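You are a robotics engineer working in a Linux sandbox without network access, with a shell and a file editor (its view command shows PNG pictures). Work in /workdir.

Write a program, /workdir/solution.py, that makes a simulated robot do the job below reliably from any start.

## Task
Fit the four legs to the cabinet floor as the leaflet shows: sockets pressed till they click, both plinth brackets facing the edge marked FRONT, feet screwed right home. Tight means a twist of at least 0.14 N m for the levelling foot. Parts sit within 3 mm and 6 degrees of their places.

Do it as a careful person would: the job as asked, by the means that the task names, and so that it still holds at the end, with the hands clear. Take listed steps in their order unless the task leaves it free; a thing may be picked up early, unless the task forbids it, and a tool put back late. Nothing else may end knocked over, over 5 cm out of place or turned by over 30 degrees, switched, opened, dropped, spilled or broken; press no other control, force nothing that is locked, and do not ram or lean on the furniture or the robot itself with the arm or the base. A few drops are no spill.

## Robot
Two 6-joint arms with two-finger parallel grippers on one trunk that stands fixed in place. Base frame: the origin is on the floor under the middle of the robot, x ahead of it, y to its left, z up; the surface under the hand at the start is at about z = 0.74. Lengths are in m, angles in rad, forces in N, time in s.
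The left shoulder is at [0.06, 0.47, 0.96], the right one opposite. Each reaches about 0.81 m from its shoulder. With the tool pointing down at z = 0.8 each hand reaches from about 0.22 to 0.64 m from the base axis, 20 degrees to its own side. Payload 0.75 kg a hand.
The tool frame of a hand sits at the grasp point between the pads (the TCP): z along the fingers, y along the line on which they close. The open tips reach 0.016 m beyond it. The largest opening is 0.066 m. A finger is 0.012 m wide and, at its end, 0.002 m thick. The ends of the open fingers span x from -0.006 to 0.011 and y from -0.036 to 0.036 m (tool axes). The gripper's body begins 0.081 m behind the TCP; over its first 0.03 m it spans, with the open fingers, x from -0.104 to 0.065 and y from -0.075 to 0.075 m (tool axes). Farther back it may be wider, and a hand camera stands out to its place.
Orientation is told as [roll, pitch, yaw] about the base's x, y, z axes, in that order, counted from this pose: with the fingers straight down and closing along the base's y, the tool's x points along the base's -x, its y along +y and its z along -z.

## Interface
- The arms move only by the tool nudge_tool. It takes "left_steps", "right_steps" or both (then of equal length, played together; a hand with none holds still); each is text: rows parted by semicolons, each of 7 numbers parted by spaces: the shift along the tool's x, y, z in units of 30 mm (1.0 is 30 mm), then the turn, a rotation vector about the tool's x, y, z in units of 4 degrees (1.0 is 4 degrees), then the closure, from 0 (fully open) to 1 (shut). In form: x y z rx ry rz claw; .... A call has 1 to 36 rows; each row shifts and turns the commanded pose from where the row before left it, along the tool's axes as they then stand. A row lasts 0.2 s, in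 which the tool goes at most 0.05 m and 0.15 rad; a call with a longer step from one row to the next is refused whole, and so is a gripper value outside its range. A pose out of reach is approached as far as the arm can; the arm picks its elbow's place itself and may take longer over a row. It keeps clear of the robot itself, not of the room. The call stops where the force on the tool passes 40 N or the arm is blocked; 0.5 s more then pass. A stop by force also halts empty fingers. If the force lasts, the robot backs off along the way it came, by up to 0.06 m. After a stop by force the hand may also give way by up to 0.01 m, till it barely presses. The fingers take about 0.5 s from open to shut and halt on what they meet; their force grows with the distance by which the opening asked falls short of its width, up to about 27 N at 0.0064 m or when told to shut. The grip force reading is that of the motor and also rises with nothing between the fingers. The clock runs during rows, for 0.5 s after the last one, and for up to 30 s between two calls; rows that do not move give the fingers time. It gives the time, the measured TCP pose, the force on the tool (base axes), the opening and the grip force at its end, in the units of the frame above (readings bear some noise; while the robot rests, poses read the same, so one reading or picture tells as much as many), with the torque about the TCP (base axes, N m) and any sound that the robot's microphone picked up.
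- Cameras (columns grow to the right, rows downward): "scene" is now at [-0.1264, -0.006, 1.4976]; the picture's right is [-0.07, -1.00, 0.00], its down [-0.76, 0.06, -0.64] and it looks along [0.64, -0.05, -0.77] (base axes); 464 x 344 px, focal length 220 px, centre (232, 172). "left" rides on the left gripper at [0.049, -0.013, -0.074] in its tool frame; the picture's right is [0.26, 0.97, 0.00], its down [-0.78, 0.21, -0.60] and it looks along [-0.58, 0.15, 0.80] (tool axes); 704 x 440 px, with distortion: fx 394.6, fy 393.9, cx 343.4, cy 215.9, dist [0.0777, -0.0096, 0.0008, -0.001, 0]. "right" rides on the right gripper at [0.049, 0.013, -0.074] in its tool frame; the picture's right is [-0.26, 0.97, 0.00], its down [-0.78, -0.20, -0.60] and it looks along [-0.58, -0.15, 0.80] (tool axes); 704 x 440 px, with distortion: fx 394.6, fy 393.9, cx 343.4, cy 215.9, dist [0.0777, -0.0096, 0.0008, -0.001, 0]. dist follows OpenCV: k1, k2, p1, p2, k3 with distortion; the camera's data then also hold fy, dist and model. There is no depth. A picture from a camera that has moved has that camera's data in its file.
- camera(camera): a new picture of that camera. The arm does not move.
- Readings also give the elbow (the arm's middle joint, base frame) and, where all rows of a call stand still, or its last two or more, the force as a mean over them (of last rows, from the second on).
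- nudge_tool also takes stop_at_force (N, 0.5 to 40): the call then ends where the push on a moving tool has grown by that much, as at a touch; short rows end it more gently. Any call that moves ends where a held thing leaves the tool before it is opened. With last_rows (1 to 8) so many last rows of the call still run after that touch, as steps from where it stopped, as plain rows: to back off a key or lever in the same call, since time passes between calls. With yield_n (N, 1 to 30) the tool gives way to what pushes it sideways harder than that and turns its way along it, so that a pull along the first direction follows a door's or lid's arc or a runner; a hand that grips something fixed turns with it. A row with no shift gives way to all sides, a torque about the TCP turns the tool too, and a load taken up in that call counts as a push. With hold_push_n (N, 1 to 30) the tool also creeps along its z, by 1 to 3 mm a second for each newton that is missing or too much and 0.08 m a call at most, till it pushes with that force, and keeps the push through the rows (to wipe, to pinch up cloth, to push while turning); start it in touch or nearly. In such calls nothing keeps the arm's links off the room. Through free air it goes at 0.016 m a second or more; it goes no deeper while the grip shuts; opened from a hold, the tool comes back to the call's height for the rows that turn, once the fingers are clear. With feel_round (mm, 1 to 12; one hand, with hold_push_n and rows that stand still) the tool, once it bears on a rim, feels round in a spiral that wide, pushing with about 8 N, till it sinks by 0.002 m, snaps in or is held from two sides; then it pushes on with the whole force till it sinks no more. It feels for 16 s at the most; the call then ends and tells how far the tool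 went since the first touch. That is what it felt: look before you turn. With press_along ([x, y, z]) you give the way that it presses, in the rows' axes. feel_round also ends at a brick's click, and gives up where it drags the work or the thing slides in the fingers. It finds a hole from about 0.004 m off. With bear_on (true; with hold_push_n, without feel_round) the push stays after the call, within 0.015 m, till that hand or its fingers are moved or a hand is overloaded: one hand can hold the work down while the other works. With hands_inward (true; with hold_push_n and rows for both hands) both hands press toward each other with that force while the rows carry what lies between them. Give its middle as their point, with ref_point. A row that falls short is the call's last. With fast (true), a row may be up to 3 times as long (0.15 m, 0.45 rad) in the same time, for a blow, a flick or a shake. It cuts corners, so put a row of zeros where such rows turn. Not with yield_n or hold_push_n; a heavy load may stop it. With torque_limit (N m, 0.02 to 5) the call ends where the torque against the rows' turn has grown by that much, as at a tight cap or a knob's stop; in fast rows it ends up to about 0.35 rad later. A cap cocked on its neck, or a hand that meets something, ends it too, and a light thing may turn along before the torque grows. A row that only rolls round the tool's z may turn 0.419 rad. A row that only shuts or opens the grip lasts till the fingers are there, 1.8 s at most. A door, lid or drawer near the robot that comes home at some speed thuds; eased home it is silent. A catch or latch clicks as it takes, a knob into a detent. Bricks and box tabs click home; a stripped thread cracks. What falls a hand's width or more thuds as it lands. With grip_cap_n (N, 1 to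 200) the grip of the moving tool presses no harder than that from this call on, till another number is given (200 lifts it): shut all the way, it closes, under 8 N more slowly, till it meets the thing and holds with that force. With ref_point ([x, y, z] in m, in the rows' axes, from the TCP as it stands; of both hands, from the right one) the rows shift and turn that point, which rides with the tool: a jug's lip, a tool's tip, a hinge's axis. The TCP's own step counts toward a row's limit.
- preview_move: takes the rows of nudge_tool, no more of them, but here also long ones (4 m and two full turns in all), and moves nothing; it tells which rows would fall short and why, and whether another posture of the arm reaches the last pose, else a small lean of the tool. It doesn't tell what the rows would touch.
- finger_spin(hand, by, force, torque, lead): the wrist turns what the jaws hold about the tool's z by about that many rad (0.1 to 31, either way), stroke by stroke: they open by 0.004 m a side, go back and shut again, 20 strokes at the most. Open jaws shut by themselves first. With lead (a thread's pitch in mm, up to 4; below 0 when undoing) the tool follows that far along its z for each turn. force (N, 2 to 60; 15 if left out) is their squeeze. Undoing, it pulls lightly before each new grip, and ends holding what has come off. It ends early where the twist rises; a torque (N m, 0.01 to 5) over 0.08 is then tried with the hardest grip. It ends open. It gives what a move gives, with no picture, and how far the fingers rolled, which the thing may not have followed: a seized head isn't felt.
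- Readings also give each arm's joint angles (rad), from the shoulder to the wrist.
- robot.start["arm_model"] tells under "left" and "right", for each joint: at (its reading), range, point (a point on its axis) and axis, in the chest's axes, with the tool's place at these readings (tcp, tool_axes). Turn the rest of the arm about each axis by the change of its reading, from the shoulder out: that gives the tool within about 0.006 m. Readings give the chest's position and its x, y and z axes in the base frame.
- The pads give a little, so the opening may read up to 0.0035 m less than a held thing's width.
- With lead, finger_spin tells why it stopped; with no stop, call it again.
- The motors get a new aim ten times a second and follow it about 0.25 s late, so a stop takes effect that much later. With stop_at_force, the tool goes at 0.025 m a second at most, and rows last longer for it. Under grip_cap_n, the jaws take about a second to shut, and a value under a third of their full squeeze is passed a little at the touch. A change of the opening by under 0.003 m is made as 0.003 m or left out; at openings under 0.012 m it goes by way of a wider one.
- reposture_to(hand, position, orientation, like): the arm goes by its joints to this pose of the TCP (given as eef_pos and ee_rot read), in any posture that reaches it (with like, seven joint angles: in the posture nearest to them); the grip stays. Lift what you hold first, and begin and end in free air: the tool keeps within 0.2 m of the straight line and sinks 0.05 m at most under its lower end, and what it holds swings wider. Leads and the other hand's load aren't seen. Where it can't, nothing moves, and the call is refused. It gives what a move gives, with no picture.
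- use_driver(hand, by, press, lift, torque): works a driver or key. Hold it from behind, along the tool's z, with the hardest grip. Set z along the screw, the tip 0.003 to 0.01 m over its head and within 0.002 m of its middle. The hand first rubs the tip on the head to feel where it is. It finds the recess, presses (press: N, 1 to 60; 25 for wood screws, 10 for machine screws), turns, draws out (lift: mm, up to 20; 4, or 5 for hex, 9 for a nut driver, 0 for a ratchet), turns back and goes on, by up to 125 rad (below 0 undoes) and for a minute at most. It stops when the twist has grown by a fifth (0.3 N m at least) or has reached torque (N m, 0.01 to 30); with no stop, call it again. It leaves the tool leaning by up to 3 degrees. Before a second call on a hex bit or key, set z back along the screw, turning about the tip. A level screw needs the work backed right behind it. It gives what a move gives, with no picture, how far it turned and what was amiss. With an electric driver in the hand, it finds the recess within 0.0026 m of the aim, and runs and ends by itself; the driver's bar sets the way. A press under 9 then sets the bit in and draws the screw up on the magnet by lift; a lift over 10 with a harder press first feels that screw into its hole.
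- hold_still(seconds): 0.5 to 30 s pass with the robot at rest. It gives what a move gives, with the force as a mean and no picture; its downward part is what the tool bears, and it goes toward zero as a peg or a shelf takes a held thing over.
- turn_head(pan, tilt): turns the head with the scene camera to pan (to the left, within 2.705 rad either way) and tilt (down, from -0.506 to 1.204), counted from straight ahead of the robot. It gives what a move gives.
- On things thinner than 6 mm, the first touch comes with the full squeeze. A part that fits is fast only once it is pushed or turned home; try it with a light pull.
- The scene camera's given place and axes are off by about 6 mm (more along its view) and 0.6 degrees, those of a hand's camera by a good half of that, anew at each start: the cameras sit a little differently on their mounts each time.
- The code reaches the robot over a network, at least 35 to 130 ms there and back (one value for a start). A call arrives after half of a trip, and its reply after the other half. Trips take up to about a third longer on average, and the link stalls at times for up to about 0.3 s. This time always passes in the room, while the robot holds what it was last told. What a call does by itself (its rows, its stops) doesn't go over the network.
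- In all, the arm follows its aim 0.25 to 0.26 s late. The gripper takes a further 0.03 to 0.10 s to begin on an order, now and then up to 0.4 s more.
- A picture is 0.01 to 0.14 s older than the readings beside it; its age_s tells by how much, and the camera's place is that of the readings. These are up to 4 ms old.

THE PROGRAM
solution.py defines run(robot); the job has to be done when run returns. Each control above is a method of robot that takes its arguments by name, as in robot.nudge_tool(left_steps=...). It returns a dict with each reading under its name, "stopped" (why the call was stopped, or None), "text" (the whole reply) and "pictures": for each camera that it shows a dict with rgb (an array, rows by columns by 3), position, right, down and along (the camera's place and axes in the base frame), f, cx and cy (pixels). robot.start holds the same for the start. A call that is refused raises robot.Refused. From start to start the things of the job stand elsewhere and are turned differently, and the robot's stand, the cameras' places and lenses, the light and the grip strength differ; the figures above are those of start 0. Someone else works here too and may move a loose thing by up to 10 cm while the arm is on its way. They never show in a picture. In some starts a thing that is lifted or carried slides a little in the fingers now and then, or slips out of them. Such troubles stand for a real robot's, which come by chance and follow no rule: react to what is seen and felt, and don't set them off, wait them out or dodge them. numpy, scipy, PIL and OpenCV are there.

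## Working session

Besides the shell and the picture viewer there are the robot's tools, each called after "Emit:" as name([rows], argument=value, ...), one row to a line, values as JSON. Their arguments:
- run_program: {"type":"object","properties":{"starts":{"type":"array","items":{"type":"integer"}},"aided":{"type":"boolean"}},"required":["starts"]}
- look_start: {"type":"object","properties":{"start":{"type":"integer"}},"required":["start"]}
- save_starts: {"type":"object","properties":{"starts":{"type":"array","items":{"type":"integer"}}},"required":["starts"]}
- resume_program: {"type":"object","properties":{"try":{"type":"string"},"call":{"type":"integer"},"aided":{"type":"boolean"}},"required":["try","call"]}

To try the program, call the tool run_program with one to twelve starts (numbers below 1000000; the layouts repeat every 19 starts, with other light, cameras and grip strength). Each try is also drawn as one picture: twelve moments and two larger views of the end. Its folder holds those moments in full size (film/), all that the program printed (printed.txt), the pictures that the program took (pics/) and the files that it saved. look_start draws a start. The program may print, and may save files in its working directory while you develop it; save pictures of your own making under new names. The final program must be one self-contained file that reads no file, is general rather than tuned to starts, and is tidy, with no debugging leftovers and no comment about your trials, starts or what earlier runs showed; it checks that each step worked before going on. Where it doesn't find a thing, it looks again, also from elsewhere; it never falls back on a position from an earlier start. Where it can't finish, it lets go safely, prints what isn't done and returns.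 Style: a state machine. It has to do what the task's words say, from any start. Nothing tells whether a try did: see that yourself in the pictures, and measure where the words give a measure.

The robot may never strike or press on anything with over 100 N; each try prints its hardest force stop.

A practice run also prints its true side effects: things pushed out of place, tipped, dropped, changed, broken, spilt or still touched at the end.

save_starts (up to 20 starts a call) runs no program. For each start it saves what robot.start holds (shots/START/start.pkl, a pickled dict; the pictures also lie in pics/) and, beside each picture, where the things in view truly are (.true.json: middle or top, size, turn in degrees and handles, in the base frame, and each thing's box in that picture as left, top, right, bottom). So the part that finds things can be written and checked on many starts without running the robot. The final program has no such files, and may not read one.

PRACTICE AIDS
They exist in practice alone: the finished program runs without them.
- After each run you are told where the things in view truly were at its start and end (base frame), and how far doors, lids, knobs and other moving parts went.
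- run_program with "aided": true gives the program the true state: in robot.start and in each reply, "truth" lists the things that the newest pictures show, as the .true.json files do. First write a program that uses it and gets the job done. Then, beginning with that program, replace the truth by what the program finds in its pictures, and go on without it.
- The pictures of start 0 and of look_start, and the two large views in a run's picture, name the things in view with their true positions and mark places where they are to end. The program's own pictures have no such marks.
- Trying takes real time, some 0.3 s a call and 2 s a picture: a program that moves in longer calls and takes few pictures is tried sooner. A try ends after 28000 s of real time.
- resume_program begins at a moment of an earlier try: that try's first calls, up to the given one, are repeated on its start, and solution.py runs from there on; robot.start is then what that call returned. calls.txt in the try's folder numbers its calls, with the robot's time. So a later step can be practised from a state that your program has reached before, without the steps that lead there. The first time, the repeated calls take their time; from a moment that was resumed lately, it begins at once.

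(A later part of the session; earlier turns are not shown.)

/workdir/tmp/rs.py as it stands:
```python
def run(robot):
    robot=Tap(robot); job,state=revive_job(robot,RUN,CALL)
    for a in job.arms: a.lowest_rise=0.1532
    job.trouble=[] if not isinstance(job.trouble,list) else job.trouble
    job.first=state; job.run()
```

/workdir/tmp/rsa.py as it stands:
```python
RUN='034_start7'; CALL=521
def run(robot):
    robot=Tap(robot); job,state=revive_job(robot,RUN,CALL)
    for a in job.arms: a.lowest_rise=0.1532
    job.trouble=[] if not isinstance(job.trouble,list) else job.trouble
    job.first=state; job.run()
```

```bash
cd /workdir && ls && wc -l src/*.py && cat build.py rs.sh
```

```text
build.py
dev
lg.py
mont.py
pics
rs.sh
runs
shots
solution.py
src
start0
tmp
   12 src/00_head.py
  118 src/10_geometry.py
   85 src/20_shapes.py
  124 src/22_models.py
  275 src/30_vision.py
  248 src/40_arm.py
   65 src/45_survey.py
   73 src/50_kinds.py
  110 src/55_planner.py
  195 src/60_bench.py
  599 src/70_job.py
 1904 total
"""build.py [dev|final] [extra file]"""
import sys, glob
mode=sys.argv[1]; parts=[]
for f in sorted(glob.glob('/workdir/src/[0-9]*.py')):
    lines=open(f).read().rstrip('\n').split('\n')
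    if mode=='final': lines=[l for l in lines if not l.rstrip().endswith('#dbg')]
    parts.append('\n'.join(lines))
    if mode=='dev' and f.endswith('10_geometry.py'): parts.append(open('/workdir/dev/debug.py').read())
if len(sys.argv)>2: parts.append(open(sys.argv[2]).read())
text='\n\n\n'.join(parts)+'\n'
compile(text,'solution.py','exec'); open('/workdir/solution.py','w').write(text); print(mode,len(text.split('\n')),'lines')
rs () 
{ 
    ( echo "RUN='$1'; CALL=$2";
    cat tmp/rs.py ) > tmp/rsa.py;
    python3 build.py dev tmp/rsa.py
}
```

```bash
cd /workdir && cat src/00_head.py src/10_geometry.py src/20_shapes.py src/22_models.py
```

```text
"""Fits the four legs to the cabinet floor: sockets, tubes, plinth brackets, then feet.

The hand cameras measure everything against edge models of the parts. The floor itself
serves to calibrate the arms, and is drawn nearer for the legs that are out of reach.
"""

import copy

import cv2
import numpy as np
from scipy.spatial import ConvexHull
from scipy.spatial.transform import Rotation
# ----------------------------------------------------------------------------
# Rigid-body helpers
# ----------------------------------------------------------------------------

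DEG = np.pi / 180
UP = np.array([0.0, 0.0, 1.0])
TOOL_DOWN = np.diag([-1.0, 1.0, -1.0])


def unit(v):
    v = np.asarray(v, float)
    return v / np.maximum(np.linalg.norm(v, axis=-1, keepdims=True), 1e-12)


def wrap(angle, period=2 * np.pi):
    return (angle + period / 2) % period - period / 2


def exp_rot(vector):
    return cv2.Rodrigues(np.array(vector, float))[0]


def log_rot(matrix):
    return Rotation.from_matrix(matrix).as_rotvec()


def nearest_rotation(matrix):
    u, _, vt = np.linalg.svd(matrix)
    return u @ vt


def frame(position=(0, 0, 0), rotation=None):
    pose = np.eye(4)
    pose[:3, 3] = position
    if rotation is not None:
        pose[:3, :3] = rotation
    return pose


def upright(x=0.0, y=0.0, z=0.0, yaw=0.0):
    return frame((x, y, z), exp_rot((0, 0, yaw)))


def tool_at(position, yaw=0.0, tilt=0.0):
    """A tool that points down, or forward by its tilt, and faces the way of its yaw."""
    return frame(position, exp_rot((0, 0, yaw)) @ exp_rot((0, -tilt, 0)) @ TOOL_DOWN)


def inverse(pose):
    return frame(-pose[:3, :3].T @ pose[:3, 3], pose[:3, :3].T)


def moved(pose, points):
    return np.asarray(points, float) @ pose[:3, :3].T + pose[:3, 3]


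def shifted(pose, offset):
    """The pose shifted along the axes it is given in."""
    return frame(pose[:3, 3] + offset, pose[:3, :3])


def raised(pose, height):
    return shifted(pose, height * UP)


def apart(pose, other):
    return np.linalg.norm(pose[:3, 3] - other[:3, 3])


def nudged(pose, twist):
    """The pose shifted and turned along its own axes."""
    return pose @ frame(twist[:3], exp_rot(twist[3:]))


def gap(pose, other):
    """The twist that takes pose to other, in the axes of pose."""
    step = inverse(pose) @ other
    return np.r_[step[:3, 3], log_rot(step[:3, :3])]


def transport(pose):
    """The matrix that turns a twist in the axes of a pose into one in the axes it is given in."""
    turn = pose[:3, :3]
    return np.block([[turn, np.cross(pose[:3, 3], turn.T).T], [np.zeros((3, 3)), turn]])


def blend(pose, other, share):
    return nudged(pose, share * gap(pose, other))


def yaw_of(pose):
    return np.arctan2(pose[1, 0] - pose[0, 1], pose[0, 0] + pose[1, 1])


def lean_of(pose):
    return np.arccos(np.clip(pose[2, 2], -1, 1))


def levelled(pose, z=None):
    return upright(pose[0, 3], pose[1, 3], pose[2, 3] if z is None else z, yaw_of(pose))


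def slid(pose, seen):
    """The pose slid and turned over the table to where it was seen, at its own height and lean."""
    turn = exp_rot((0, 0, yaw_of(seen[:3, :3] @ pose[:3, :3].T)))
    return frame((*seen[:2, 3], pose[2, 3]), turn @ pose[:3, :3])


def spread(shift, height, lean, turn):
    """Standard deviations of a pose: sideways and up in mm, lean and turn in degrees."""
    return np.array([shift / 1e3, shift / 1e3, height / 1e3, lean * DEG, lean * DEG, turn * DEG])


def doubt_of(sigma, pivot=(0, 0, 0)):
    """The covariance of a twist whose parts are independent about a pivot."""
    carry = transport(frame(pivot))
    return carry @ np.diag(np.square(sigma)) @ carry.T

# ----------------------------------------------------------------------------
# Edge models of the parts
# ----------------------------------------------------------------------------

class Shape:
    """Sampled edges of a thing, and the convex solids that can hide them.

    An edge's side is +1 where the thing's own colour lies to the left of it, seen
    from above; otherwise the side is worked out from the silhouette."""

    def __init__(self, colour):
        self.colour = colour
        self.points, self.tangents, self.sides = [], [], []
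        self.solids, self.corners, self.barrels = [], [], []

    def edge(self, points, tangents, side=0):
        self.points.append(points)
        self.tangents.append(np.broadcast_to(unit(tangents), points.shape))
        self.sides.append(np.full(len(points), side))

    def line(self, a, b, count, side=0):
        a, b = np.array(a, float), np.array(b, float)
        self.edge(a + np.outer((np.arange(count) + 0.5) / count, b - a), b - a, side)

    def arc(self, radius, z, count, centre=(0, 0), span=(0, 2 * np.pi), side=0):
        a = span[0] + (span[1] - span[0]) * (np.arange(count) + 0.5) / count
        self.edge(np.c_[centre[0] + radius * np.cos(a), centre[1] + radius * np.sin(a), np.full(count, z)],
                  np.c_[-np.sin(a), np.cos(a), np.zeros(count)], side)

    def rectangle(self, xs, ys, z, counts, side=0):
        corners = [(xs[0], ys[0], z), (xs[1], ys[0], z), (xs[1], ys[1], z), (xs[0], ys[1], z)]
        for i in range(4):
            self.line(corners[i], corners[(i + 1) % 4], counts[i % 2], side)

    def hull(self, corners):
        planes = np.unique(ConvexHull(corners).equations.round(7), axis=0)
        self.solids.append(planes)
        self.corners.append(np.array(corners))

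    def prism(self, polygon, zs):
        self.hull([(x, y, z) for x, y in polygon for z in zs])

    def box(self, xs, ys, zs, counts, solid=True):
        if solid:
            self.prism([(x, y) for x in xs for y in ys], zs)
        for z in zs:
            self.rectangle(xs, ys, z, counts)
        for x in xs:
            for y in ys:
                self.line((x, y, zs[0]), (x, y, zs[1]), counts[2])

    def cylinder(self, radius, zs, counts, centre=(0, 0), rims=(0, 1), solid=True):
        if solid:
            self.prism(ring_points(radius, np.arange(32) * np.pi / 16) + centre, zs)
        for i in rims:
            self.arc(radius, zs[i], counts[0], centre)
        self.barrels.append((np.array(centre, float), radius, zs, counts[1]))

    def samples(self, eye):
        """All edge samples, with the outlines of the cylinders as seen from the eye."""
        extra = Shape(self.colour)
        for centre, radius, zs, count in self.barrels:
            offset = eye[:2] - centre
            half = np.arccos(min(radius / np.linalg.norm(offset), 1.0))
            for a in np.arctan2(offset[1], offset[0]) + np.array([half, -half]):
                x, y = centre + radius * np.array([np.cos(a), np.sin(a)])
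                extra.line((x, y, zs[0]), (x, y, zs[1]), count)
        return (np.vstack(self.points + extra.points), np.vstack(self.tangents + extra.tangents),
                np.concatenate(self.sides + extra.sides))

    def blocks(self, eye, points, length=1.0, margin=0.0):
        """Whether the sight lines from the eye to the points pass through the shape."""
        hit = np.zeros(len(points), bool)
        rays = points - eye
        for planes in self.solids:
            depth = planes[:, :3] @ eye + planes[:, 3] - margin
            rate = rays @ planes[:, :3].T
            rate[np.abs(rate) < 1e-12] = 1e-12
            cross = -depth / rate
            enter = np.where(rate < 0, cross, 0.0).max(1)
            leave = np.where(rate > 0, cross, length).min(1)
            hit |= np.maximum(enter, 0) < np.minimum(leave, length)
        return hit


# Every part's frame has its origin on the leg's axis, in the face that it rests on when fitted.
# The floor's frame lies in the middle of its top, with x pointing away from the FRONT edge.
FLOOR_HALF = (0.140, 0.182)
FLOOR_THICK = 0.018
LABEL_X, LABEL_HALF = (-0.134, -0.0895), 0.0597
LEG_X, LEG_Y = 0.085, 0.135
PEG_X, PEG_Y, PEG_LENGTH = 0.026, 0.016, 0.011
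SOCKET_TOP = 0.030
TENON_LENGTH, FLANGE_TOP, TUBE_TOP = 0.024, 0.010, 0.0616
STEM_LENGTH, DISC_TOP = 0.0277, 0.014
BRACKET_TOP = 0.015
RACK_TOP = 0.028
CORNERS = [(1, 1), (1, -1), (-1, 1), (-1, -1)]


def ring_points(radius, angles):
    return np.c_[radius * np.cos(angles), radius * np.sin(angles)]


def floor_shape():
    shape = Shape("white")
    shape.rectangle((-FLOOR_HALF[0], FLOOR_HALF[0]), (-FLOOR_HALF[1], FLOOR_HALF[1]), 0, (70, 90), 1)
    shape.rectangle(LABEL_X, (-LABEL_HALF, LABEL_HALF), 0, (12, 30), -1)
    for a, b in CORNERS:
        for c, d in CORNERS:
            shape.arc(0.0047, 0, 12, (a * LEG_X + c * PEG_X, b * LEG_Y + d * PEG_Y), side=-1)
    shape.corners.append(np.array([(a * FLOOR_HALF[0], b * FLOOR_HALF[1], 0) for a, b in CORNERS]))
    return shape


def leaflet_shape():
    """The card that leans back on the table; its frame lies in the middle of its lower edge."""
    shape = Shape("white")
    half, rise = np.array([0, 0.212, 0]), 0.304 * np.array([np.sin(33 * DEG), 0, np.cos(33 * DEG)])
    outline = [half, -half, rise - half, rise + half]
    for i in range(4):
        shape.line(outline[i], outline[(i + 1) % 4], 25, 1)
    for k in range(12):
        shape.corners.append(np.array([w * half + (k + step) / 12 * rise for w in (1, -1) for step in (0, 1)]))
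    return shape


def pocket_shape():
    """The piece of the rack round one of its pockets."""
    shape = Shape("wood")
    shape.prism([(0.04 * a, 0.04 * b) for a, b in CORNERS], (0, RACK_TOP))
    return shape


def socket_shape():
    shape = Shape("black")
    boss, mouth, pocket, plate, chamfer = 0.0201, 0.014, 0.01243, 0.005, 0.0015
    shape.box((-0.038, 0.038), (-0.028, 0.028), (0.0003, plate - 0.0003), (24, 18, 0))
    shape.box((-boss, boss), (-boss, boss), (plate, SOCKET_TOP), (16, 16, 8), solid=False)
    wall = [(boss, plate), (boss, SOCKET_TOP), (mouth, SOCKET_TOP), (pocket, SOCKET_TOP - chamfer), (pocket, plate)]
    for quarter in range(4):
        shape.hull(moved(upright(yaw=quarter * np.pi / 2), [(x, w * x, z) for x, z in wall for w in (1, -1)]))
    shape.prism([(a * boss, b * boss) for a, b in CORNERS], (plate, SOCKET_TOP - 2 * chamfer))
    shape.corners += [np.array([(a * PEG_X, b * PEG_Y, -PEG_LENGTH)]) for a, b in CORNERS]
    shape.rectangle((-mouth, mouth), (-mouth, mouth), SOCKET_TOP, (10, 10))
    shape.rectangle((-pocket, pocket), (-pocket, pocket), SOCKET_TOP - chamfer, (10, 10), 1)
    return shape


def tube_shape():
    shape = Shape("black")
    shape.box((-0.012, 0.012), (-0.012, 0.012), (0.001 - TENON_LENGTH, 0), (8, 8, 8))
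    shape.cylinder(0.020, (0, FLANGE_TOP - 0.0005), (48, 3))
    shape.cylinder(0.016, (FLANGE_TOP, TUBE_TOP - 0.0007), (48, 24), solid=False)
    shape.prism(ring_points(0.016, np.arange(32) * np.pi / 16), (FLANGE_TOP, TUBE_TOP - 0.0018))
    for eighth in range(8):
        angles = (eighth + np.linspace(0, 1, 5)) * np.pi / 4
        shape.hull([(x, y, TUBE_TOP - drop) for radius, drop in ((0.016, 0.0025), (0.016, 0.0007), (0.0153, 0))
                    for x, y in ring_points(radius, angles)])
    shape.arc(0.013, TUBE_TOP, 36)
    shape.arc(0.0114, TUBE_TOP - 0.00155, 48, side=1)
    return shape


def foot_shape():
    shape = Shape("grey")
    shape.cylinder(0.026, (0.0015, DISC_TOP - 0.0015), (60, 4))
    shape.cylinder(0.0245, (0, DISC_TOP), (60, 0))
    shape.cylinder(0.0097, (0.001 - STEM_LENGTH, 0), (16, 10), rims=(0,))
    return shape


def bracket_shape():
    shape = Shape("orange")
    inner, outer, neck, gap_angle = 0.0165, 0.021, 0.0076, 46 * DEG
    back, face, half = -0.028, -0.0324, 0.0238
    neck_angle, heights = np.arcsin(neck / outer), (0, BRACKET_TOP)
    for z in heights:
        shape.arc(inner, z, 36, span=(gap_angle, 2 * np.pi - gap_angle))
        shape.arc(outer, z, 18, span=(gap_angle, np.pi - neck_angle))
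        shape.arc(outer, z, 18, span=(np.pi + neck_angle, 2 * np.pi - gap_angle))
        for y in (neck, -neck):
            shape.line((-outer, y, z), (back, y, z), 3)
    cuts = np.linspace(gap_angle, 2 * np.pi - gap_angle, 13)
    for a, b in zip(cuts, cuts[1:]):
        shape.prism(np.vstack([ring_points(outer, np.linspace(a, b, 4)), ring_points(inner + 0.0003, [a, b])]), heights)
    for radius in (inner, outer):
        for x, y in ring_points(radius, [gap_angle, -gap_angle]):
            shape.line((x, y, 0), (x, y, BRACKET_TOP), 5)
    shape.prism([(x, y) for x in (back, -inner - 0.001) for y in (-neck, neck)], heights)
    shape.box((face, back), (-half, half), heights, (1, 18, 5))
    return shape


def finger_shape(opening):
    """Both fingers in the tool's frame: their sharp outer edges, and their bulk as far back as the camera sees."""
    shape = Shape("black")
    for w in (1, -1):
        tip = np.array([(x, w * (opening / 2 + y), 0.016) for x in (-0.0014, 0.0083) for y in (0, 0.0021)])
        root = np.array([(x, w * (opening / 2 + y), -0.035) for x in (-0.0196, 0.0187) for y in (0.005, 0.0239)])
        shape.hull(np.vstack([tip, tip + 1.6 * (root - tip)]))
        shape.line(tip[0], tip[2], 8)
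        shape.line(tip[0], root[0], 30)
        shape.line(tip[3], root[3], 30)
    return shape



FLOOR, LEAFLET, POCKET = floor_shape(), leaflet_shape(), pocket_shape()
```

```bash
cd /workdir && cat src/30_vision.py src/40_arm.py
```

```text
# ----------------------------------------------------------------------------
# Fitting the models to pictures
# ----------------------------------------------------------------------------

class Picture:
    """One camera picture. pose is where the camera is believed to be; screens are
    the shapes that stand in its view, as (shape, pose in the camera's frame, margin)."""

    def __init__(self, data):
        self.rgb = np.asarray(data["rgb"], np.float32)
        self.size = np.array(self.rgb.shape[1::-1])
        self.focal = np.array([data["f"], data.get("fy", data["f"])], float)
        self.centre = np.array([data["cx"], data["cy"]], float)
        self.dist = np.array(data.get("dist", np.zeros(5)), float)
        self.pose = frame(data["position"], nearest_rotation(np.array([data["right"], data["down"], data["along"]]).T))
        self.screens = []
        self.channels = {}

    def pixels(self, points):
        """Pixels of points given in the camera's frame."""
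        xy = np.clip(points[..., :2] / np.maximum(points[..., 2:], 1e-4), -1.5, 1.5)
        x, y = xy[..., 0], xy[..., 1]
        k1, k2, p1, p2, k3 = self.dist
        r2 = x * x + y * y
        gain = 1 + r2 * (k1 + r2 * (k2 + r2 * k3))
        return np.stack([x * gain + 2 * p1 * x * y + p2 * (r2 + 2 * x * x),
                         y * gain + p1 * (r2 + 2 * y * y) + 2 * p2 * x * y], -1) * self.focal + self.centre

    def project(self, points):
        return self.pixels(moved(inverse(self.pose), points))

    def on_plane(self, pixels, z):
        """Where the sight lines of the pixels meet the level z."""
        matrix = np.array([[self.focal[0], 0, self.centre[0]], [0, self.focal[1], self.centre[1]], [0, 0, 1]])
        flat = cv2.undistortPoints(np.array(pixels, float).reshape(-1, 1, 2), matrix, self.dist)[:, 0]
        rays = np.c_[flat, np.ones(len(flat))] @ self.pose[:3, :3].T
        return self.pose[:3, 3] + rays * ((z - self.pose[2, 3]) / np.minimum(rays[:, 2], -1e-3))[:, None]

    def inside(self, pixels, border=3):
        return np.all((pixels >= border) & (pixels < self.size - border), -1)

    def channel(self, colour):
        """The picture in values in which things of that colour are low."""
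        if colour not in self.channels:
            rgb = cv2.GaussianBlur(self.rgb, (0, 0), 0.8)
            r, g, b = rgb.transpose(2, 0, 1)
            if colour == "black":
                layers = [np.log(rgb.mean(2) + 25)]
            elif colour == "white":
                layers = [-np.log(np.minimum(r, b) + 60)]
            elif colour == "orange":
                layers = [2.0 * np.log((g + 20) / (r + 20)), 0.4 * np.log(r + 25)]
            else:
                layers = [1.5 * np.log((r + 25) / (b + 25)), np.log(g + 25)]
            self.channels[colour] = [layer.astype(np.float32) for layer in layers]
        return self.channels[colour]

    def edge_maps(self, colour):
        """Half-size maps of how near an edge of each direction is: sixteen directions in
        which the colour begins, then eight for edges of either sign."""
        if (colour, "edges") not in self.channels:
            small = [cv2.resize(layer, None, fx=0.5, fy=0.5, interpolation=cv2.INTER_AREA) for layer in self.channel(colour)]
            slopes = np.array([[cv2.Sobel(layer, -1, dx, 1 - dx) / 8 for dx in (1, 0)] for layer in small])
            total = np.sum(slopes ** 2, (0, 1)) + 1e-9
            maps = np.empty((24,) + total.shape, np.float32)
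            for k in range(8):
                across = np.float32(np.cos(k * np.pi / 8)) * slopes[:, 0] + np.float32(np.sin(k * np.pi / 8)) * slopes[:, 1]
                power = np.sum(across ** 2, 0)
                strength = np.maximum(np.sqrt(power) * (power / total) ** 4 - 0.008, 0)
                strength /= strength + 0.04
                for index, part in ((k, across[0] < 0), (k + 8, across[0] >= 0)):
                    widened = cv2.dilate(strength * part, np.ones((3, 3), np.uint8))
                    maps[index] = 0.7 * cv2.GaussianBlur(widened, (0, 0), 1.0) + 0.3 * strength * part
                maps[k + 16] = np.maximum(maps[k], maps[k + 8])
            self.channels[colour, "edges"] = maps
        return self.channels[colour, "edges"]

    def hidden(self, points):
        """Whether points in the camera's frame lie behind one of the screens."""
        hit = np.zeros(len(points), bool)
        for shape, pose, margin in self.screens:
            back = inverse(pose)
            hit |= shape.blocks(back[:3, 3], moved(back, points), margin=margin)
        return hit

    def covered(self):
        """A half-size mask of what the screens hide."""
        grid = np.stack(np.meshgrid(np.arange(4, self.size[0], 8), np.arange(4, self.size[1], 8)), -1)
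        rays = np.c_[(grid.reshape(-1, 2) - self.centre) / self.focal, np.ones(grid.size // 2)]
        mask = self.hidden(0.15 * rays).reshape(grid.shape[:2]).astype(np.uint8)
        return cv2.dilate(cv2.resize(mask, tuple(self.size // 2), interpolation=cv2.INTER_NEAREST), np.ones((7, 7))) > 0

    def shows(self, colour):
        """A half-size mask of where there may be something of that colour."""
        free = ~self.covered()

        def low(name, by):
            layer = cv2.resize(self.channel(name)[0], tuple(self.size // 2), interpolation=cv2.INTER_AREA)
            return free & (layer < np.percentile(layer[free], 60) - by)

        if colour == "blue":
            r, _, b = cv2.resize(self.rgb, tuple(self.size // 2), interpolation=cv2.INTER_AREA).transpose(2, 0, 1)
            return cv2.dilate(np.uint8(b > 1.25 * r + 10), np.ones((3, 3))) > 0
        if colour == "grey":
            mask, share = ~low("black", 0.75) & (low("grey", 0.25) | low("black", 0.15)), 0.5
        else:
            mask, share = (low("black", 0.4), 0.5) if colour == "black" else (low("orange", 0.25), 0.15)
        return cv2.GaussianBlur(np.float32(mask), (0, 0), 5) > share

    def spots(self, mask, z, step, within=2.0):
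        """The points of a level grid over the table that show within a half-size mask."""
        grid = np.mgrid[0.18:0.92:step, -0.66:0.66:step].reshape(2, -1).T
        points = moved(inverse(self.pose), np.c_[grid, np.full(len(grid), z)])
        pixels = self.pixels(points)
        index = np.flatnonzero(self.inside(pixels) & (points[:, 2] > 0.05) & (np.linalg.norm(points, axis=1) < within))
        x, y = (pixels[index] / 2).astype(int).T
        return grid[index[mask[y, x]]]


class Outline:
    """The visible edge samples of a shape at a pose in the camera's frame. A whole
    outline keeps those that lie outside the picture or behind its screens."""

    def __init__(self, picture, shape, pose, whole=False):
        eye = inverse(pose)[:3, 3]
        points, tangents, sides = shape.samples(eye)
        placed = moved(pose, points)
        index = np.flatnonzero((placed[:, 2] > 0.01) & (whole | picture.inside(picture.pixels(placed))))
        index = index[~shape.blocks(eye, points[index], margin=-0.0002)]
        index = index if whole else index[~picture.hidden(placed[index])]
        points, tangents, sides = points[index], tangents[index], sides[index].astype(float)
        sight = points - eye
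        left = unit(np.cross(tangents, sight)) * np.linalg.norm(sight, axis=1, keepdims=True) * 2 / picture.focal[0]
        covered = [shape.blocks(eye, points + way * left, length=9.0).astype(float) for way in (1, -1)]
        self.sides = np.where(sides != 0, sides, covered[0] - covered[1])
        self.index, self.points, self.tangents = index, points, tangents
        self.pixels = picture.pixels(moved(pose, points))
        self.along = unit(picture.pixels(moved(pose, points + 1e-4 * tangents)) - self.pixels)
        self.normals = np.c_[self.along[:, 1], -self.along[:, 0]]


def edge_strength(picture, colour, outline, reach):
    """How much of an edge there is at each whole step across each sample, from -reach to reach."""
    steps = np.arange(-reach - 2, reach + 3, dtype=np.float32)
    grid = (outline.pixels[:, None, None] + outline.normals[:, None, None] * steps[:, None]
            + outline.along[:, None, None] * np.array([-1.5, 0, 1.5])[:, None, None]).astype(np.float32)
    grid = grid.reshape(-1, len(steps), 2)
    slopes = []
    for layer in picture.channel(colour):
        profile = cv2.remap(layer, grid, None, cv2.INTER_LINEAR, borderMode=cv2.BORDER_REPLICATE)
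        profile = profile.reshape(-1, 3, len(steps)).mean(1)
        slopes.append((profile[:, 2:] - profile[:, :-2]) / 2)
    strength = np.sqrt(sum(slope ** 2 for slope in slopes))
    if colour != "grey":
        strength[slopes[0] * outline.sides[:, None] > 0] = 0
    return strength


def find_edges(picture, colour, outline, reach):
    """For each sample the offset to the likeliest edge across it, and that edge's weight."""
    strength = edge_strength(picture, colour, outline, reach)
    before, here, after = strength[:, :-2], strength[:, 1:-1], strength[:, 2:]
    steps = np.arange(-reach, reach + 1)
    merit = np.where((here >= before) & (here > after), here / (here + 0.04), 0) * np.exp(-0.5 * (steps / (0.8 * reach)) ** 2)
    pick = (np.arange(len(here)), merit.argmax(1))
    bend = np.minimum(before[pick] - 2 * here[pick] + after[pick], -1e-9)
    offsets = steps[pick[1]] + np.clip(0.5 * (before[pick] - after[pick]) / bend, -0.5, 0.5)
    return offsets, np.where(merit[pick] > 0, np.clip((here[pick] - 0.012) / 0.03, 0, 1), 0)


class Fit:
    """A fitted pose in the camera's frame. match is the share of the sure edges that were
    found, support their number, and information what the picture alone tells of the pose."""

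    def __init__(self, pose, match=0.0, support=0.0, information=np.zeros((6, 6))):
        self.pose, self.match, self.support, self.information = pose, match, support, information


def pose_slopes(picture, pose, points, normals):
    """Pixels of the points, and how they move across their edges with a twist of the pose."""
    pixels = picture.pixels(moved(pose, points))
    step = 1e-5
    rate = np.stack([np.sum((picture.pixels(moved(pose, points + step * axis)) - pixels) * normals, 1)
                     for axis in np.eye(3)], 1) / step
    return pixels, np.c_[rate, np.cross(points, rate)]


def refine(picture, shape, pose, doubt, prior=None, reaches=(6, 4, 3, 2)):
    """Pulls a pose in the camera's frame onto the picture's edges. It is held to the prior
    pose as far as doubt, the covariance of its twist, demands."""
    prior = pose if prior is None else prior
    stiffness = np.linalg.inv(doubt)
    for reach in reaches:
        outline = Outline(picture, shape, pose)
        if len(outline.points) < 8:
            return Fit(pose)
        offsets, weights = find_edges(picture, shape.colour, outline, reach)
        targets = outline.pixels + outline.normals * offsets[:, None]
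        for width in (0.7 * reach, 0.45 * reach, 0.3 * reach):
            pixels, slopes = pose_slopes(picture, pose, outline.points, outline.normals)
            misses = np.sum((targets - pixels) * outline.normals, 1)
            trust = weights / (1 + (misses / max(width, 0.8)) ** 2) ** 2 / max(width, 0.8) ** 2
            information = slopes.T @ (slopes * trust[:, None])
            pull = slopes.T @ (trust * misses) - stiffness @ gap(prior, pose)
            pose = nudged(pose, np.linalg.solve(information + stiffness, pull))
    hits = weights * np.exp(-0.5 * (misses / 1.2) ** 2)
    sure = outline.sides != 0
    return Fit(pose, hits[sure].sum() / max(sure.sum(), 1), hits.sum(), information)


def merits(picture, colour, outline, poses, covered=None):
    """How well the outline lies on the picture's edges at each of many poses in the camera's frame."""
    keep = slice(None, None, 1 + len(outline.points) // 110)
    sides = outline.sides[keep] * (colour != "grey")
    turns = poses[:, :3, :3].transpose(0, 2, 1).astype(np.float32)
    points = outline.points[keep].astype(np.float32) @ turns + poses[:, None, :3, 3].astype(np.float32)
    tangents = outline.tangents[keep].astype(np.float32) @ turns
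    along = tangents[..., :2] - points[..., :2] * (tangents[..., 2:] / points[..., 2:])
    direction = np.rint(np.arctan2(-along[..., 0], along[..., 1]) * (8 / np.pi)).astype(int)
    layer = np.where(sides == 0, 16 + direction % 8, (direction + 8 * (sides < 0)) % 16)
    pixels = picture.pixels(points)
    x, y = np.clip(np.rint(pixels / 2 - 0.25).astype(int), 0, picture.size // 2 - 1).transpose(2, 0, 1)
    seen = picture.inside(pixels) if covered is None else picture.inside(pixels) & ~covered[y, x]
    return np.where(seen, picture.edge_maps(colour)[layer, y, x], 0.15).mean(1)


def twisted(pose, twists):
    """The poses that many twists lead to."""
    steps = np.tile(np.eye(4), (len(twists), 1, 1))
    steps[:, :3, :3] = Rotation.from_rotvec(twists[:, 3:]).as_matrix()
    steps[:, :3, 3] = twists[:, :3]
    return pose @ steps


def locate(picture, shape, pose, doubt, count=2000, tries=3):
    """Searches round a pose in the camera's frame, as far as the doubt in it suggests,
    and refines the likeliest finds."""
    outline = Outline(picture, shape, pose)
    if len(outline.points) < 8:
        return Fit(pose)
    random, root = np.random.default_rng(0), np.linalg.cholesky(doubt)

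    def rate(draws):
        return merits(picture, shape.colour, outline, twisted(pose, draws @ root.T)) * (1 - 0.006 * np.sum(draws ** 2, 1))

    draws = random.normal(size=(count, 6))
    draws = draws[np.argsort(-rate(draws))[:12]]
    for width in (0.3, 0.15, 0.07):
        near = draws[:, None] + random.normal(size=(12, 40, 6)) * width * (np.arange(40) > 0)[:, None]
        rating = rate(near.reshape(-1, 6)).reshape(12, 40)
        draws = near[np.arange(12), rating.argmax(1)]
    starts = [pose] + list(twisted(pose, draws[np.argsort(-rating.max(1))[:tries]] @ root.T))
    return max((refine(picture, shape, start, doubt, pose) for start in starts), key=lambda fit: fit.support * (1 + fit.match))



def detect(picture, shape, rest, spots, yaws, spacing, most):
    """The likeliest poses of a shape that lies in its resting pose at one of the spots, turned by one of the yaws."""
    view, covered = inverse(picture.pose), picture.covered()
    tiles = np.floor(spots / (4 * spacing))
    ratings, poses = [np.zeros(0)], [np.zeros((0, 4, 4))]
    for tile in np.unique(tiles, axis=0):
        here = spots[np.all(tiles == tile, 1)]
        for k, yaw in enumerate(yaws):
            middle = upright(*here.mean(0), 0, yaw) @ rest
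            if k % 3 == 0:
                outline = Outline(picture, shape, view @ middle, whole=True)
            poses.append(np.tile(middle, (len(here), 1, 1)))
            poses[-1][:, :2, 3] += here - here.mean(0)
            ratings.append(merits(picture, shape.colour, outline, view @ poses[-1], covered))
    ratings, poses, finds = np.concatenate(ratings), np.concatenate(poses), []
    while len(finds) < most and ratings.max(initial=0) > 0.25:
        finds.append(poses[ratings.argmax()])
        ratings[np.linalg.norm(poses[:, :2, 3] - finds[-1][:2, 3], axis=1) < spacing] = 0
    return finds
# ----------------------------------------------------------------------------
# One arm: its true pose, and moves that allow for its sag and friction
# ----------------------------------------------------------------------------

JOINTS = [0, 1, 3, 4, 5, 6]
FULL_OPENING, FULL_SQUEEZE = 0.066, 200
SAG = np.array([0, -21, -6, 0, 0, 0]) / 1e3
PLAY = np.array([3.6, 13, 2, 0.3, 0.3, 2]) / 1e3
STIFFNESS = np.array([65, 215, 215, 31, 60, 20])
# Joint offsets, tool twist, give of four joints under gravity, and the shoulder's twist.
ERROR_SIGMA = np.r_[np.array([1.5, 1, 1, 3.5, 2.5, 3]) * DEG, spread(0.7, 1.5, 0.2, 0.2),
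                    [0.02, 0.03, 0.03, 0.04], spread(1.5, 1.5, 0.3, 0.3)]
STILL = np.zeros(6)


def screws(axes, pivots, point):
    """Columns of the shift and turn at a point for unit turns about the axes."""
    return np.vstack([np.cross(axes, point - pivots).T, axes.T])


def split(pose, other):
    """The way between two poses as rows that the robot accepts."""
    way = gap(pose, other)
    count = int(max(np.linalg.norm(way[:3]) / 0.049, np.linalg.norm(way[3:]) / 0.147)) + 1
    stops = [blend(pose, other, k / count) for k in range(count + 1)]
    return [gap(a, b) for a, b in zip(stops, stops[1:])]


class Arm:
    """Poses are those of the true tool. goal holds the joint angles that the last row was to
    reach, aim what the motors were told for that, slack the part of it that friction takes, and
    load the part that makes the tool push."""

    def __init__(self, robot, side):
        self.robot, self.side = robot, side
        self.sign = 1 if side == "left" else -1
        model, chest = robot.start["arm_model"][side], np.array(robot.start["chest position"])
        self.zero = np.array(model["at"])[JOINTS]
        self.limits = np.array(model["range"])[JOINTS].T
        self.pivots = np.array(model["point"])[JOINTS] + chest
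        self.axes = unit(np.array(model["axis"])[JOINTS])
        self.tip = frame(model["tcp"] + chest, nearest_rotation(np.array(model["tool_axes"]).T))
        self.shoulder = self.pivots[1]
        self.span = np.linalg.norm(np.diff(self.pivots[[1, 2, 4]], axis=0), axis=1).sum()
        self.lowest_rise = np.arcsin(unit(self.pivots[2] - self.shoulder)[2]) - (self.limits[1, 1] - self.zero[1])
        self.hand_length = np.linalg.norm(self.tip[:3, 3] - self.pivots[4])
        self.lens = Picture(robot.start["pictures"][side])
        self.drawn_mount = self.mount = inverse(self.tip) @ self.lens.pose
        self.errors = np.zeros(len(ERROR_SIGMA))
        self.slack = self.load = STILL
        self.claw = 0.0
        self.clicks = 0
        self.read(robot.start)
        self.goal = self.angles
        self.anchor()

    # Kinematics

    def chain(self, angles):
        """The tool's pose as it is read, and each joint's pivot and axis, at these angles."""
        pose, pivots, axes = np.eye(4), np.empty((6, 3)), np.empty((6, 3))
        for j in range(6):
            pivots[j], axes[j] = moved(pose, self.pivots[j]), pose[:3, :3] @ self.axes[j]
            turn = exp_rot(self.axes[j] * (angles[j] - self.zero[j]))
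            pose = pose @ frame(self.pivots[j] - turn @ self.pivots[j], turn)
        return pose @ self.tip, pivots, axes

    def levers(self, angles):
        """How gravity bears on the second to fifth joint."""
        pose, pivots, axes = self.chain(angles)
        arms = np.array([(pivots[2] + pivots[4]) / 2, pivots[4], pose[:3, 3], pose[:3, 3]]) - pivots[1:5]
        return arms[:, 0] * axes[1:5, 1] - arms[:, 1] * axes[1:5, 0]

    def true_chain(self, angles):
        offsets = self.errors[:6] + np.r_[0, self.levers(angles) * self.errors[12:16], 0]
        pose, pivots, axes = self.chain(angles + offsets)
        stand = nudged(frame(self.shoulder), self.errors[16:]) @ frame(-self.shoulder)
        return stand @ nudged(pose, self.errors[6:12]), moved(stand, pivots), axes @ stand[:3, :3].T

    def error_slopes(self, angles):
        """The tool's pose, and how it shifts and turns in the base's axes with each error."""
        pose, pivots, axes = self.true_chain(angles)
        joints = screws(axes, pivots, pose[:3, 3])
        stand = np.c_[np.eye(6)[:, :3], screws(np.eye(3), self.shoulder, pose[:3, 3])]
        return pose, np.c_[joints, np.kron(np.eye(2), pose[:3, :3]), joints[:, 1:5] * self.levers(angles), stand]

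    def solve(self, target, angles, chain):
        """The joint angles near the given ones that bring the chain closest to the target."""
        for _ in range(40):
            pose, pivots, axes = chain(angles)
            miss = np.r_[target[:3, 3] - pose[:3, 3], log_rot(target[:3, :3] @ pose[:3, :3].T)]
            if np.abs(miss).max() < 2e-5:
                break
            slopes = screws(axes, pivots, pose[:3, 3])
            step = np.linalg.solve(slopes.T @ slopes + 2e-5 * np.eye(6), slopes.T @ miss)
            angles = np.clip(angles + step * min(1, 0.3 / np.abs(step).max()), *self.limits)
        return angles

    def wrist(self, poses):
        """The way from the shoulder to the wrist with the tool at these poses."""
        return poses[..., :3, 3] - self.hand_length * poses[..., :3, 2] - self.shoulder

    def posture(self, pose):
        """The joint angles for a pose, with the wrist wound up the least."""
        wrist = self.wrist(pose)
        plain = np.r_[self.axes[0, 2] * np.arctan2(wrist[1], wrist[0]), self.zero[1:3], 0, self.zero[4], 0]
        return self.solve(pose, plain, self.true_chain)

    def within_reach(self, pose, share=0.98):
        """The pose, drawn in toward the shoulder if it needs more than that share of the arm's span."""
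        wrist = self.wrist(pose)
        excess = np.hypot(*wrist[:2]) - np.sqrt((share * self.span) ** 2 - wrist[2] ** 2)
        return shifted(pose, -max(excess, 0) * unit(wrist * (1, 1, 0)))

    @property
    def pose(self):
        return self.true_chain(self.angles)[0]

    # Moves

    def read(self, reply):
        side = self.side
        turn = Rotation.from_euler("xyz", reply[side + "_ee_rot"]).as_matrix() @ TOOL_DOWN
        angles = np.array(reply[side + "_joint angles"])[JOINTS]
        self.angles = self.solve(frame(reply[side + "_eef_pos"], turn), angles, self.chain)
        self.opening = reply[side + "_opening"]
        self.force = np.array(reply[side + "_wrist_force"])
        self.listen(reply)
        if "commanded pose" in reply["text"]:
            self.slack, self.load, self.goal, self.aim = -SAG, STILL, self.angles, self.angles
        return reply

    def listen(self, reply):
        sounds = " ".join(line for line in reply["text"].splitlines() if line.startswith("heard"))
        self.clicks += "snap" in sounds or "click" in sounds

    def anchor(self, share=1.0):
        """Takes a share of the last miss to be lasting, so that the next rows make up for it."""
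        self.goal = self.goal + share * (self.angles - self.goal)
        self.aim = self.goal + SAG + self.slack + self.load

    def rows_to(self, target, push=0.0):
        """The rows that carry the motors' aim on to the target, and beyond it for a downward push."""
        goal = self.solve(target, self.goal, self.true_chain)
        self.slack = np.clip(self.slack + 2.3 * (goal - self.goal), -PLAY, PLAY)
        pose, pivots, axes = self.chain(goal)
        self.load = -push * screws(axes, pivots, pose[:3, 3])[2] / STIFFNESS
        aim = goal + SAG + self.slack + self.load
        rows = split(self.chain(self.aim)[0], self.chain(aim)[0])
        self.goal, self.aim = goal, aim
        return rows

    def steps(self, rows):
        values = [(*row[:3] / 0.03, *row[3:] / (4 * DEG), self.claw) for row in rows]
        return {self.side + "_steps": "; ".join(" ".join("%.5f" % value for value in row) for row in values)}

    def send(self, rows, **options):
        """Plays the rows and tells whether they ran to their end."""
        for first in range(0, len(rows), 36):
            if self.read(self.robot.nudge_tool(**self.steps(rows[first:first + 36]), **options))["stopped"]:
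                return False
        return True

    def follow(self, *targets, speed=0.2, **options):
        """Goes on from the last goal through the targets in straight lines."""
        pose, rows = self.true_chain(self.goal)[0], []
        for target in targets:
            way = gap(pose, target)
            count = int(max(np.linalg.norm(way[:3]) / (0.2 * speed), np.linalg.norm(way[3:]) / 0.13)) + 1
            for k in range(count):
                rows += self.rows_to(blend(pose, target, (k + 1) / count))
            pose = target
        return self.send(rows + [STILL], **options)

    def move(self, *targets, **options):
        """Goes through the targets from where the free tool truly is, which makes up for earlier misses."""
        self.anchor()
        return self.follow(*targets, **options)

    def press(self, *targets, push=0.0):
        """Goes through the targets, bearing down with about that force."""
        first, *others = [self.rows_to(target, push) for target in targets]
        return self.send([row / 2 for row in first for _ in range(2)] + sum(others, []) + [STILL])

    def line_up(self, target, point, heights, within):
        """Comes down toward the target by the given heights, till a point of the tool stands right above it."""
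        for step, height in enumerate(heights):
            self.anchor(0.75 if step else 1.0)
            self.follow(raised(target, height))
            miss = moved(self.pose, point) - moved(raised(target, height), point)
            askew = np.linalg.norm(gap(self.pose, target)[3:])
            log("line_up", step, np.round(miss * 1e3, 1), round(askew / DEG, 2))  #dbg
            if height == heights[-1] and np.linalg.norm(miss * (1, 1, 0.4)) < within and askew < within * 800 * DEG:
                break

    def roll(self, angle, **options):
        """Turns the tool about its own axis, by its last joint alone."""
        count = int(abs(angle) / 0.415) + 1
        return self.send([np.r_[0, 0, 0, 0, 0, angle / count]] * count + [STILL], **options)

    def centre_on(self, target):
        """Rolls the open hand round to a pose on its own axis, and makes up for its drift."""
        self.roll((self.posture(target) - self.angles)[5] * np.sign(self.axes[5] @ self.tip[:3, 2]))
        self.line_up(target, np.zeros(3), (0, 0, 0, 0), 0.002)

    def grip(self, opening, squeeze=FULL_SQUEEZE):
        self.claw = float(np.clip(1 - opening / FULL_OPENING, 0, 1))
        self.send([STILL] * 2, grip_cap_n=squeeze)

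    # The hand's camera

    def look(self):
        reply = self.robot.camera(camera=self.side)
        self.listen(reply)
        picture = Picture(reply["pictures"][self.side])
        self.angles = self.solve(picture.pose @ inverse(self.drawn_mount), self.angles, self.chain)
        return self.sited(picture, self.pose)

    def sited(self, picture, pose):
        """The picture as one that is taken with the tool at that pose."""
        picture.pose = pose @ self.mount
        picture.screens = [(finger_shape(self.opening), inverse(self.mount), 0.0007)]
        return picture

    def find_mount(self):
        """Learns where the camera sits on the hand from the fingers' edges in its picture."""
        picture = self.look()
        picture.screens = []
        doubt = doubt_of(spread(3.5, 4, 0.2, 0.2))
        fit = locate(picture, finger_shape(self.opening), inverse(self.drawn_mount), doubt, count=5000)
        log("mount", self.side, round(fit.match, 2), f6(gap(self.drawn_mount, inverse(fit.pose))))  #dbg
        if fit.match > 0.6:
            self.mount = inverse(fit.pose)
        return fit.match > 0.6


def move_together(paths):
    """Takes each arm through its own list of poses, all in step and in short rows."""
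    rows = {}
    for arm, path in paths.items():
        rows[arm] = [np.sum(arm.rows_to(pose), 0) for pose in path] + [STILL]
    for first in range(0, len(rows[arm]), 36):
        steps = {key: text for arm in paths for key, text in arm.steps(rows[arm][first:first + 36]).items()}
        reply = arm.robot.nudge_tool(**steps)
        for arm in paths:
            arm.read(reply)
        if reply["stopped"]:
            break
```

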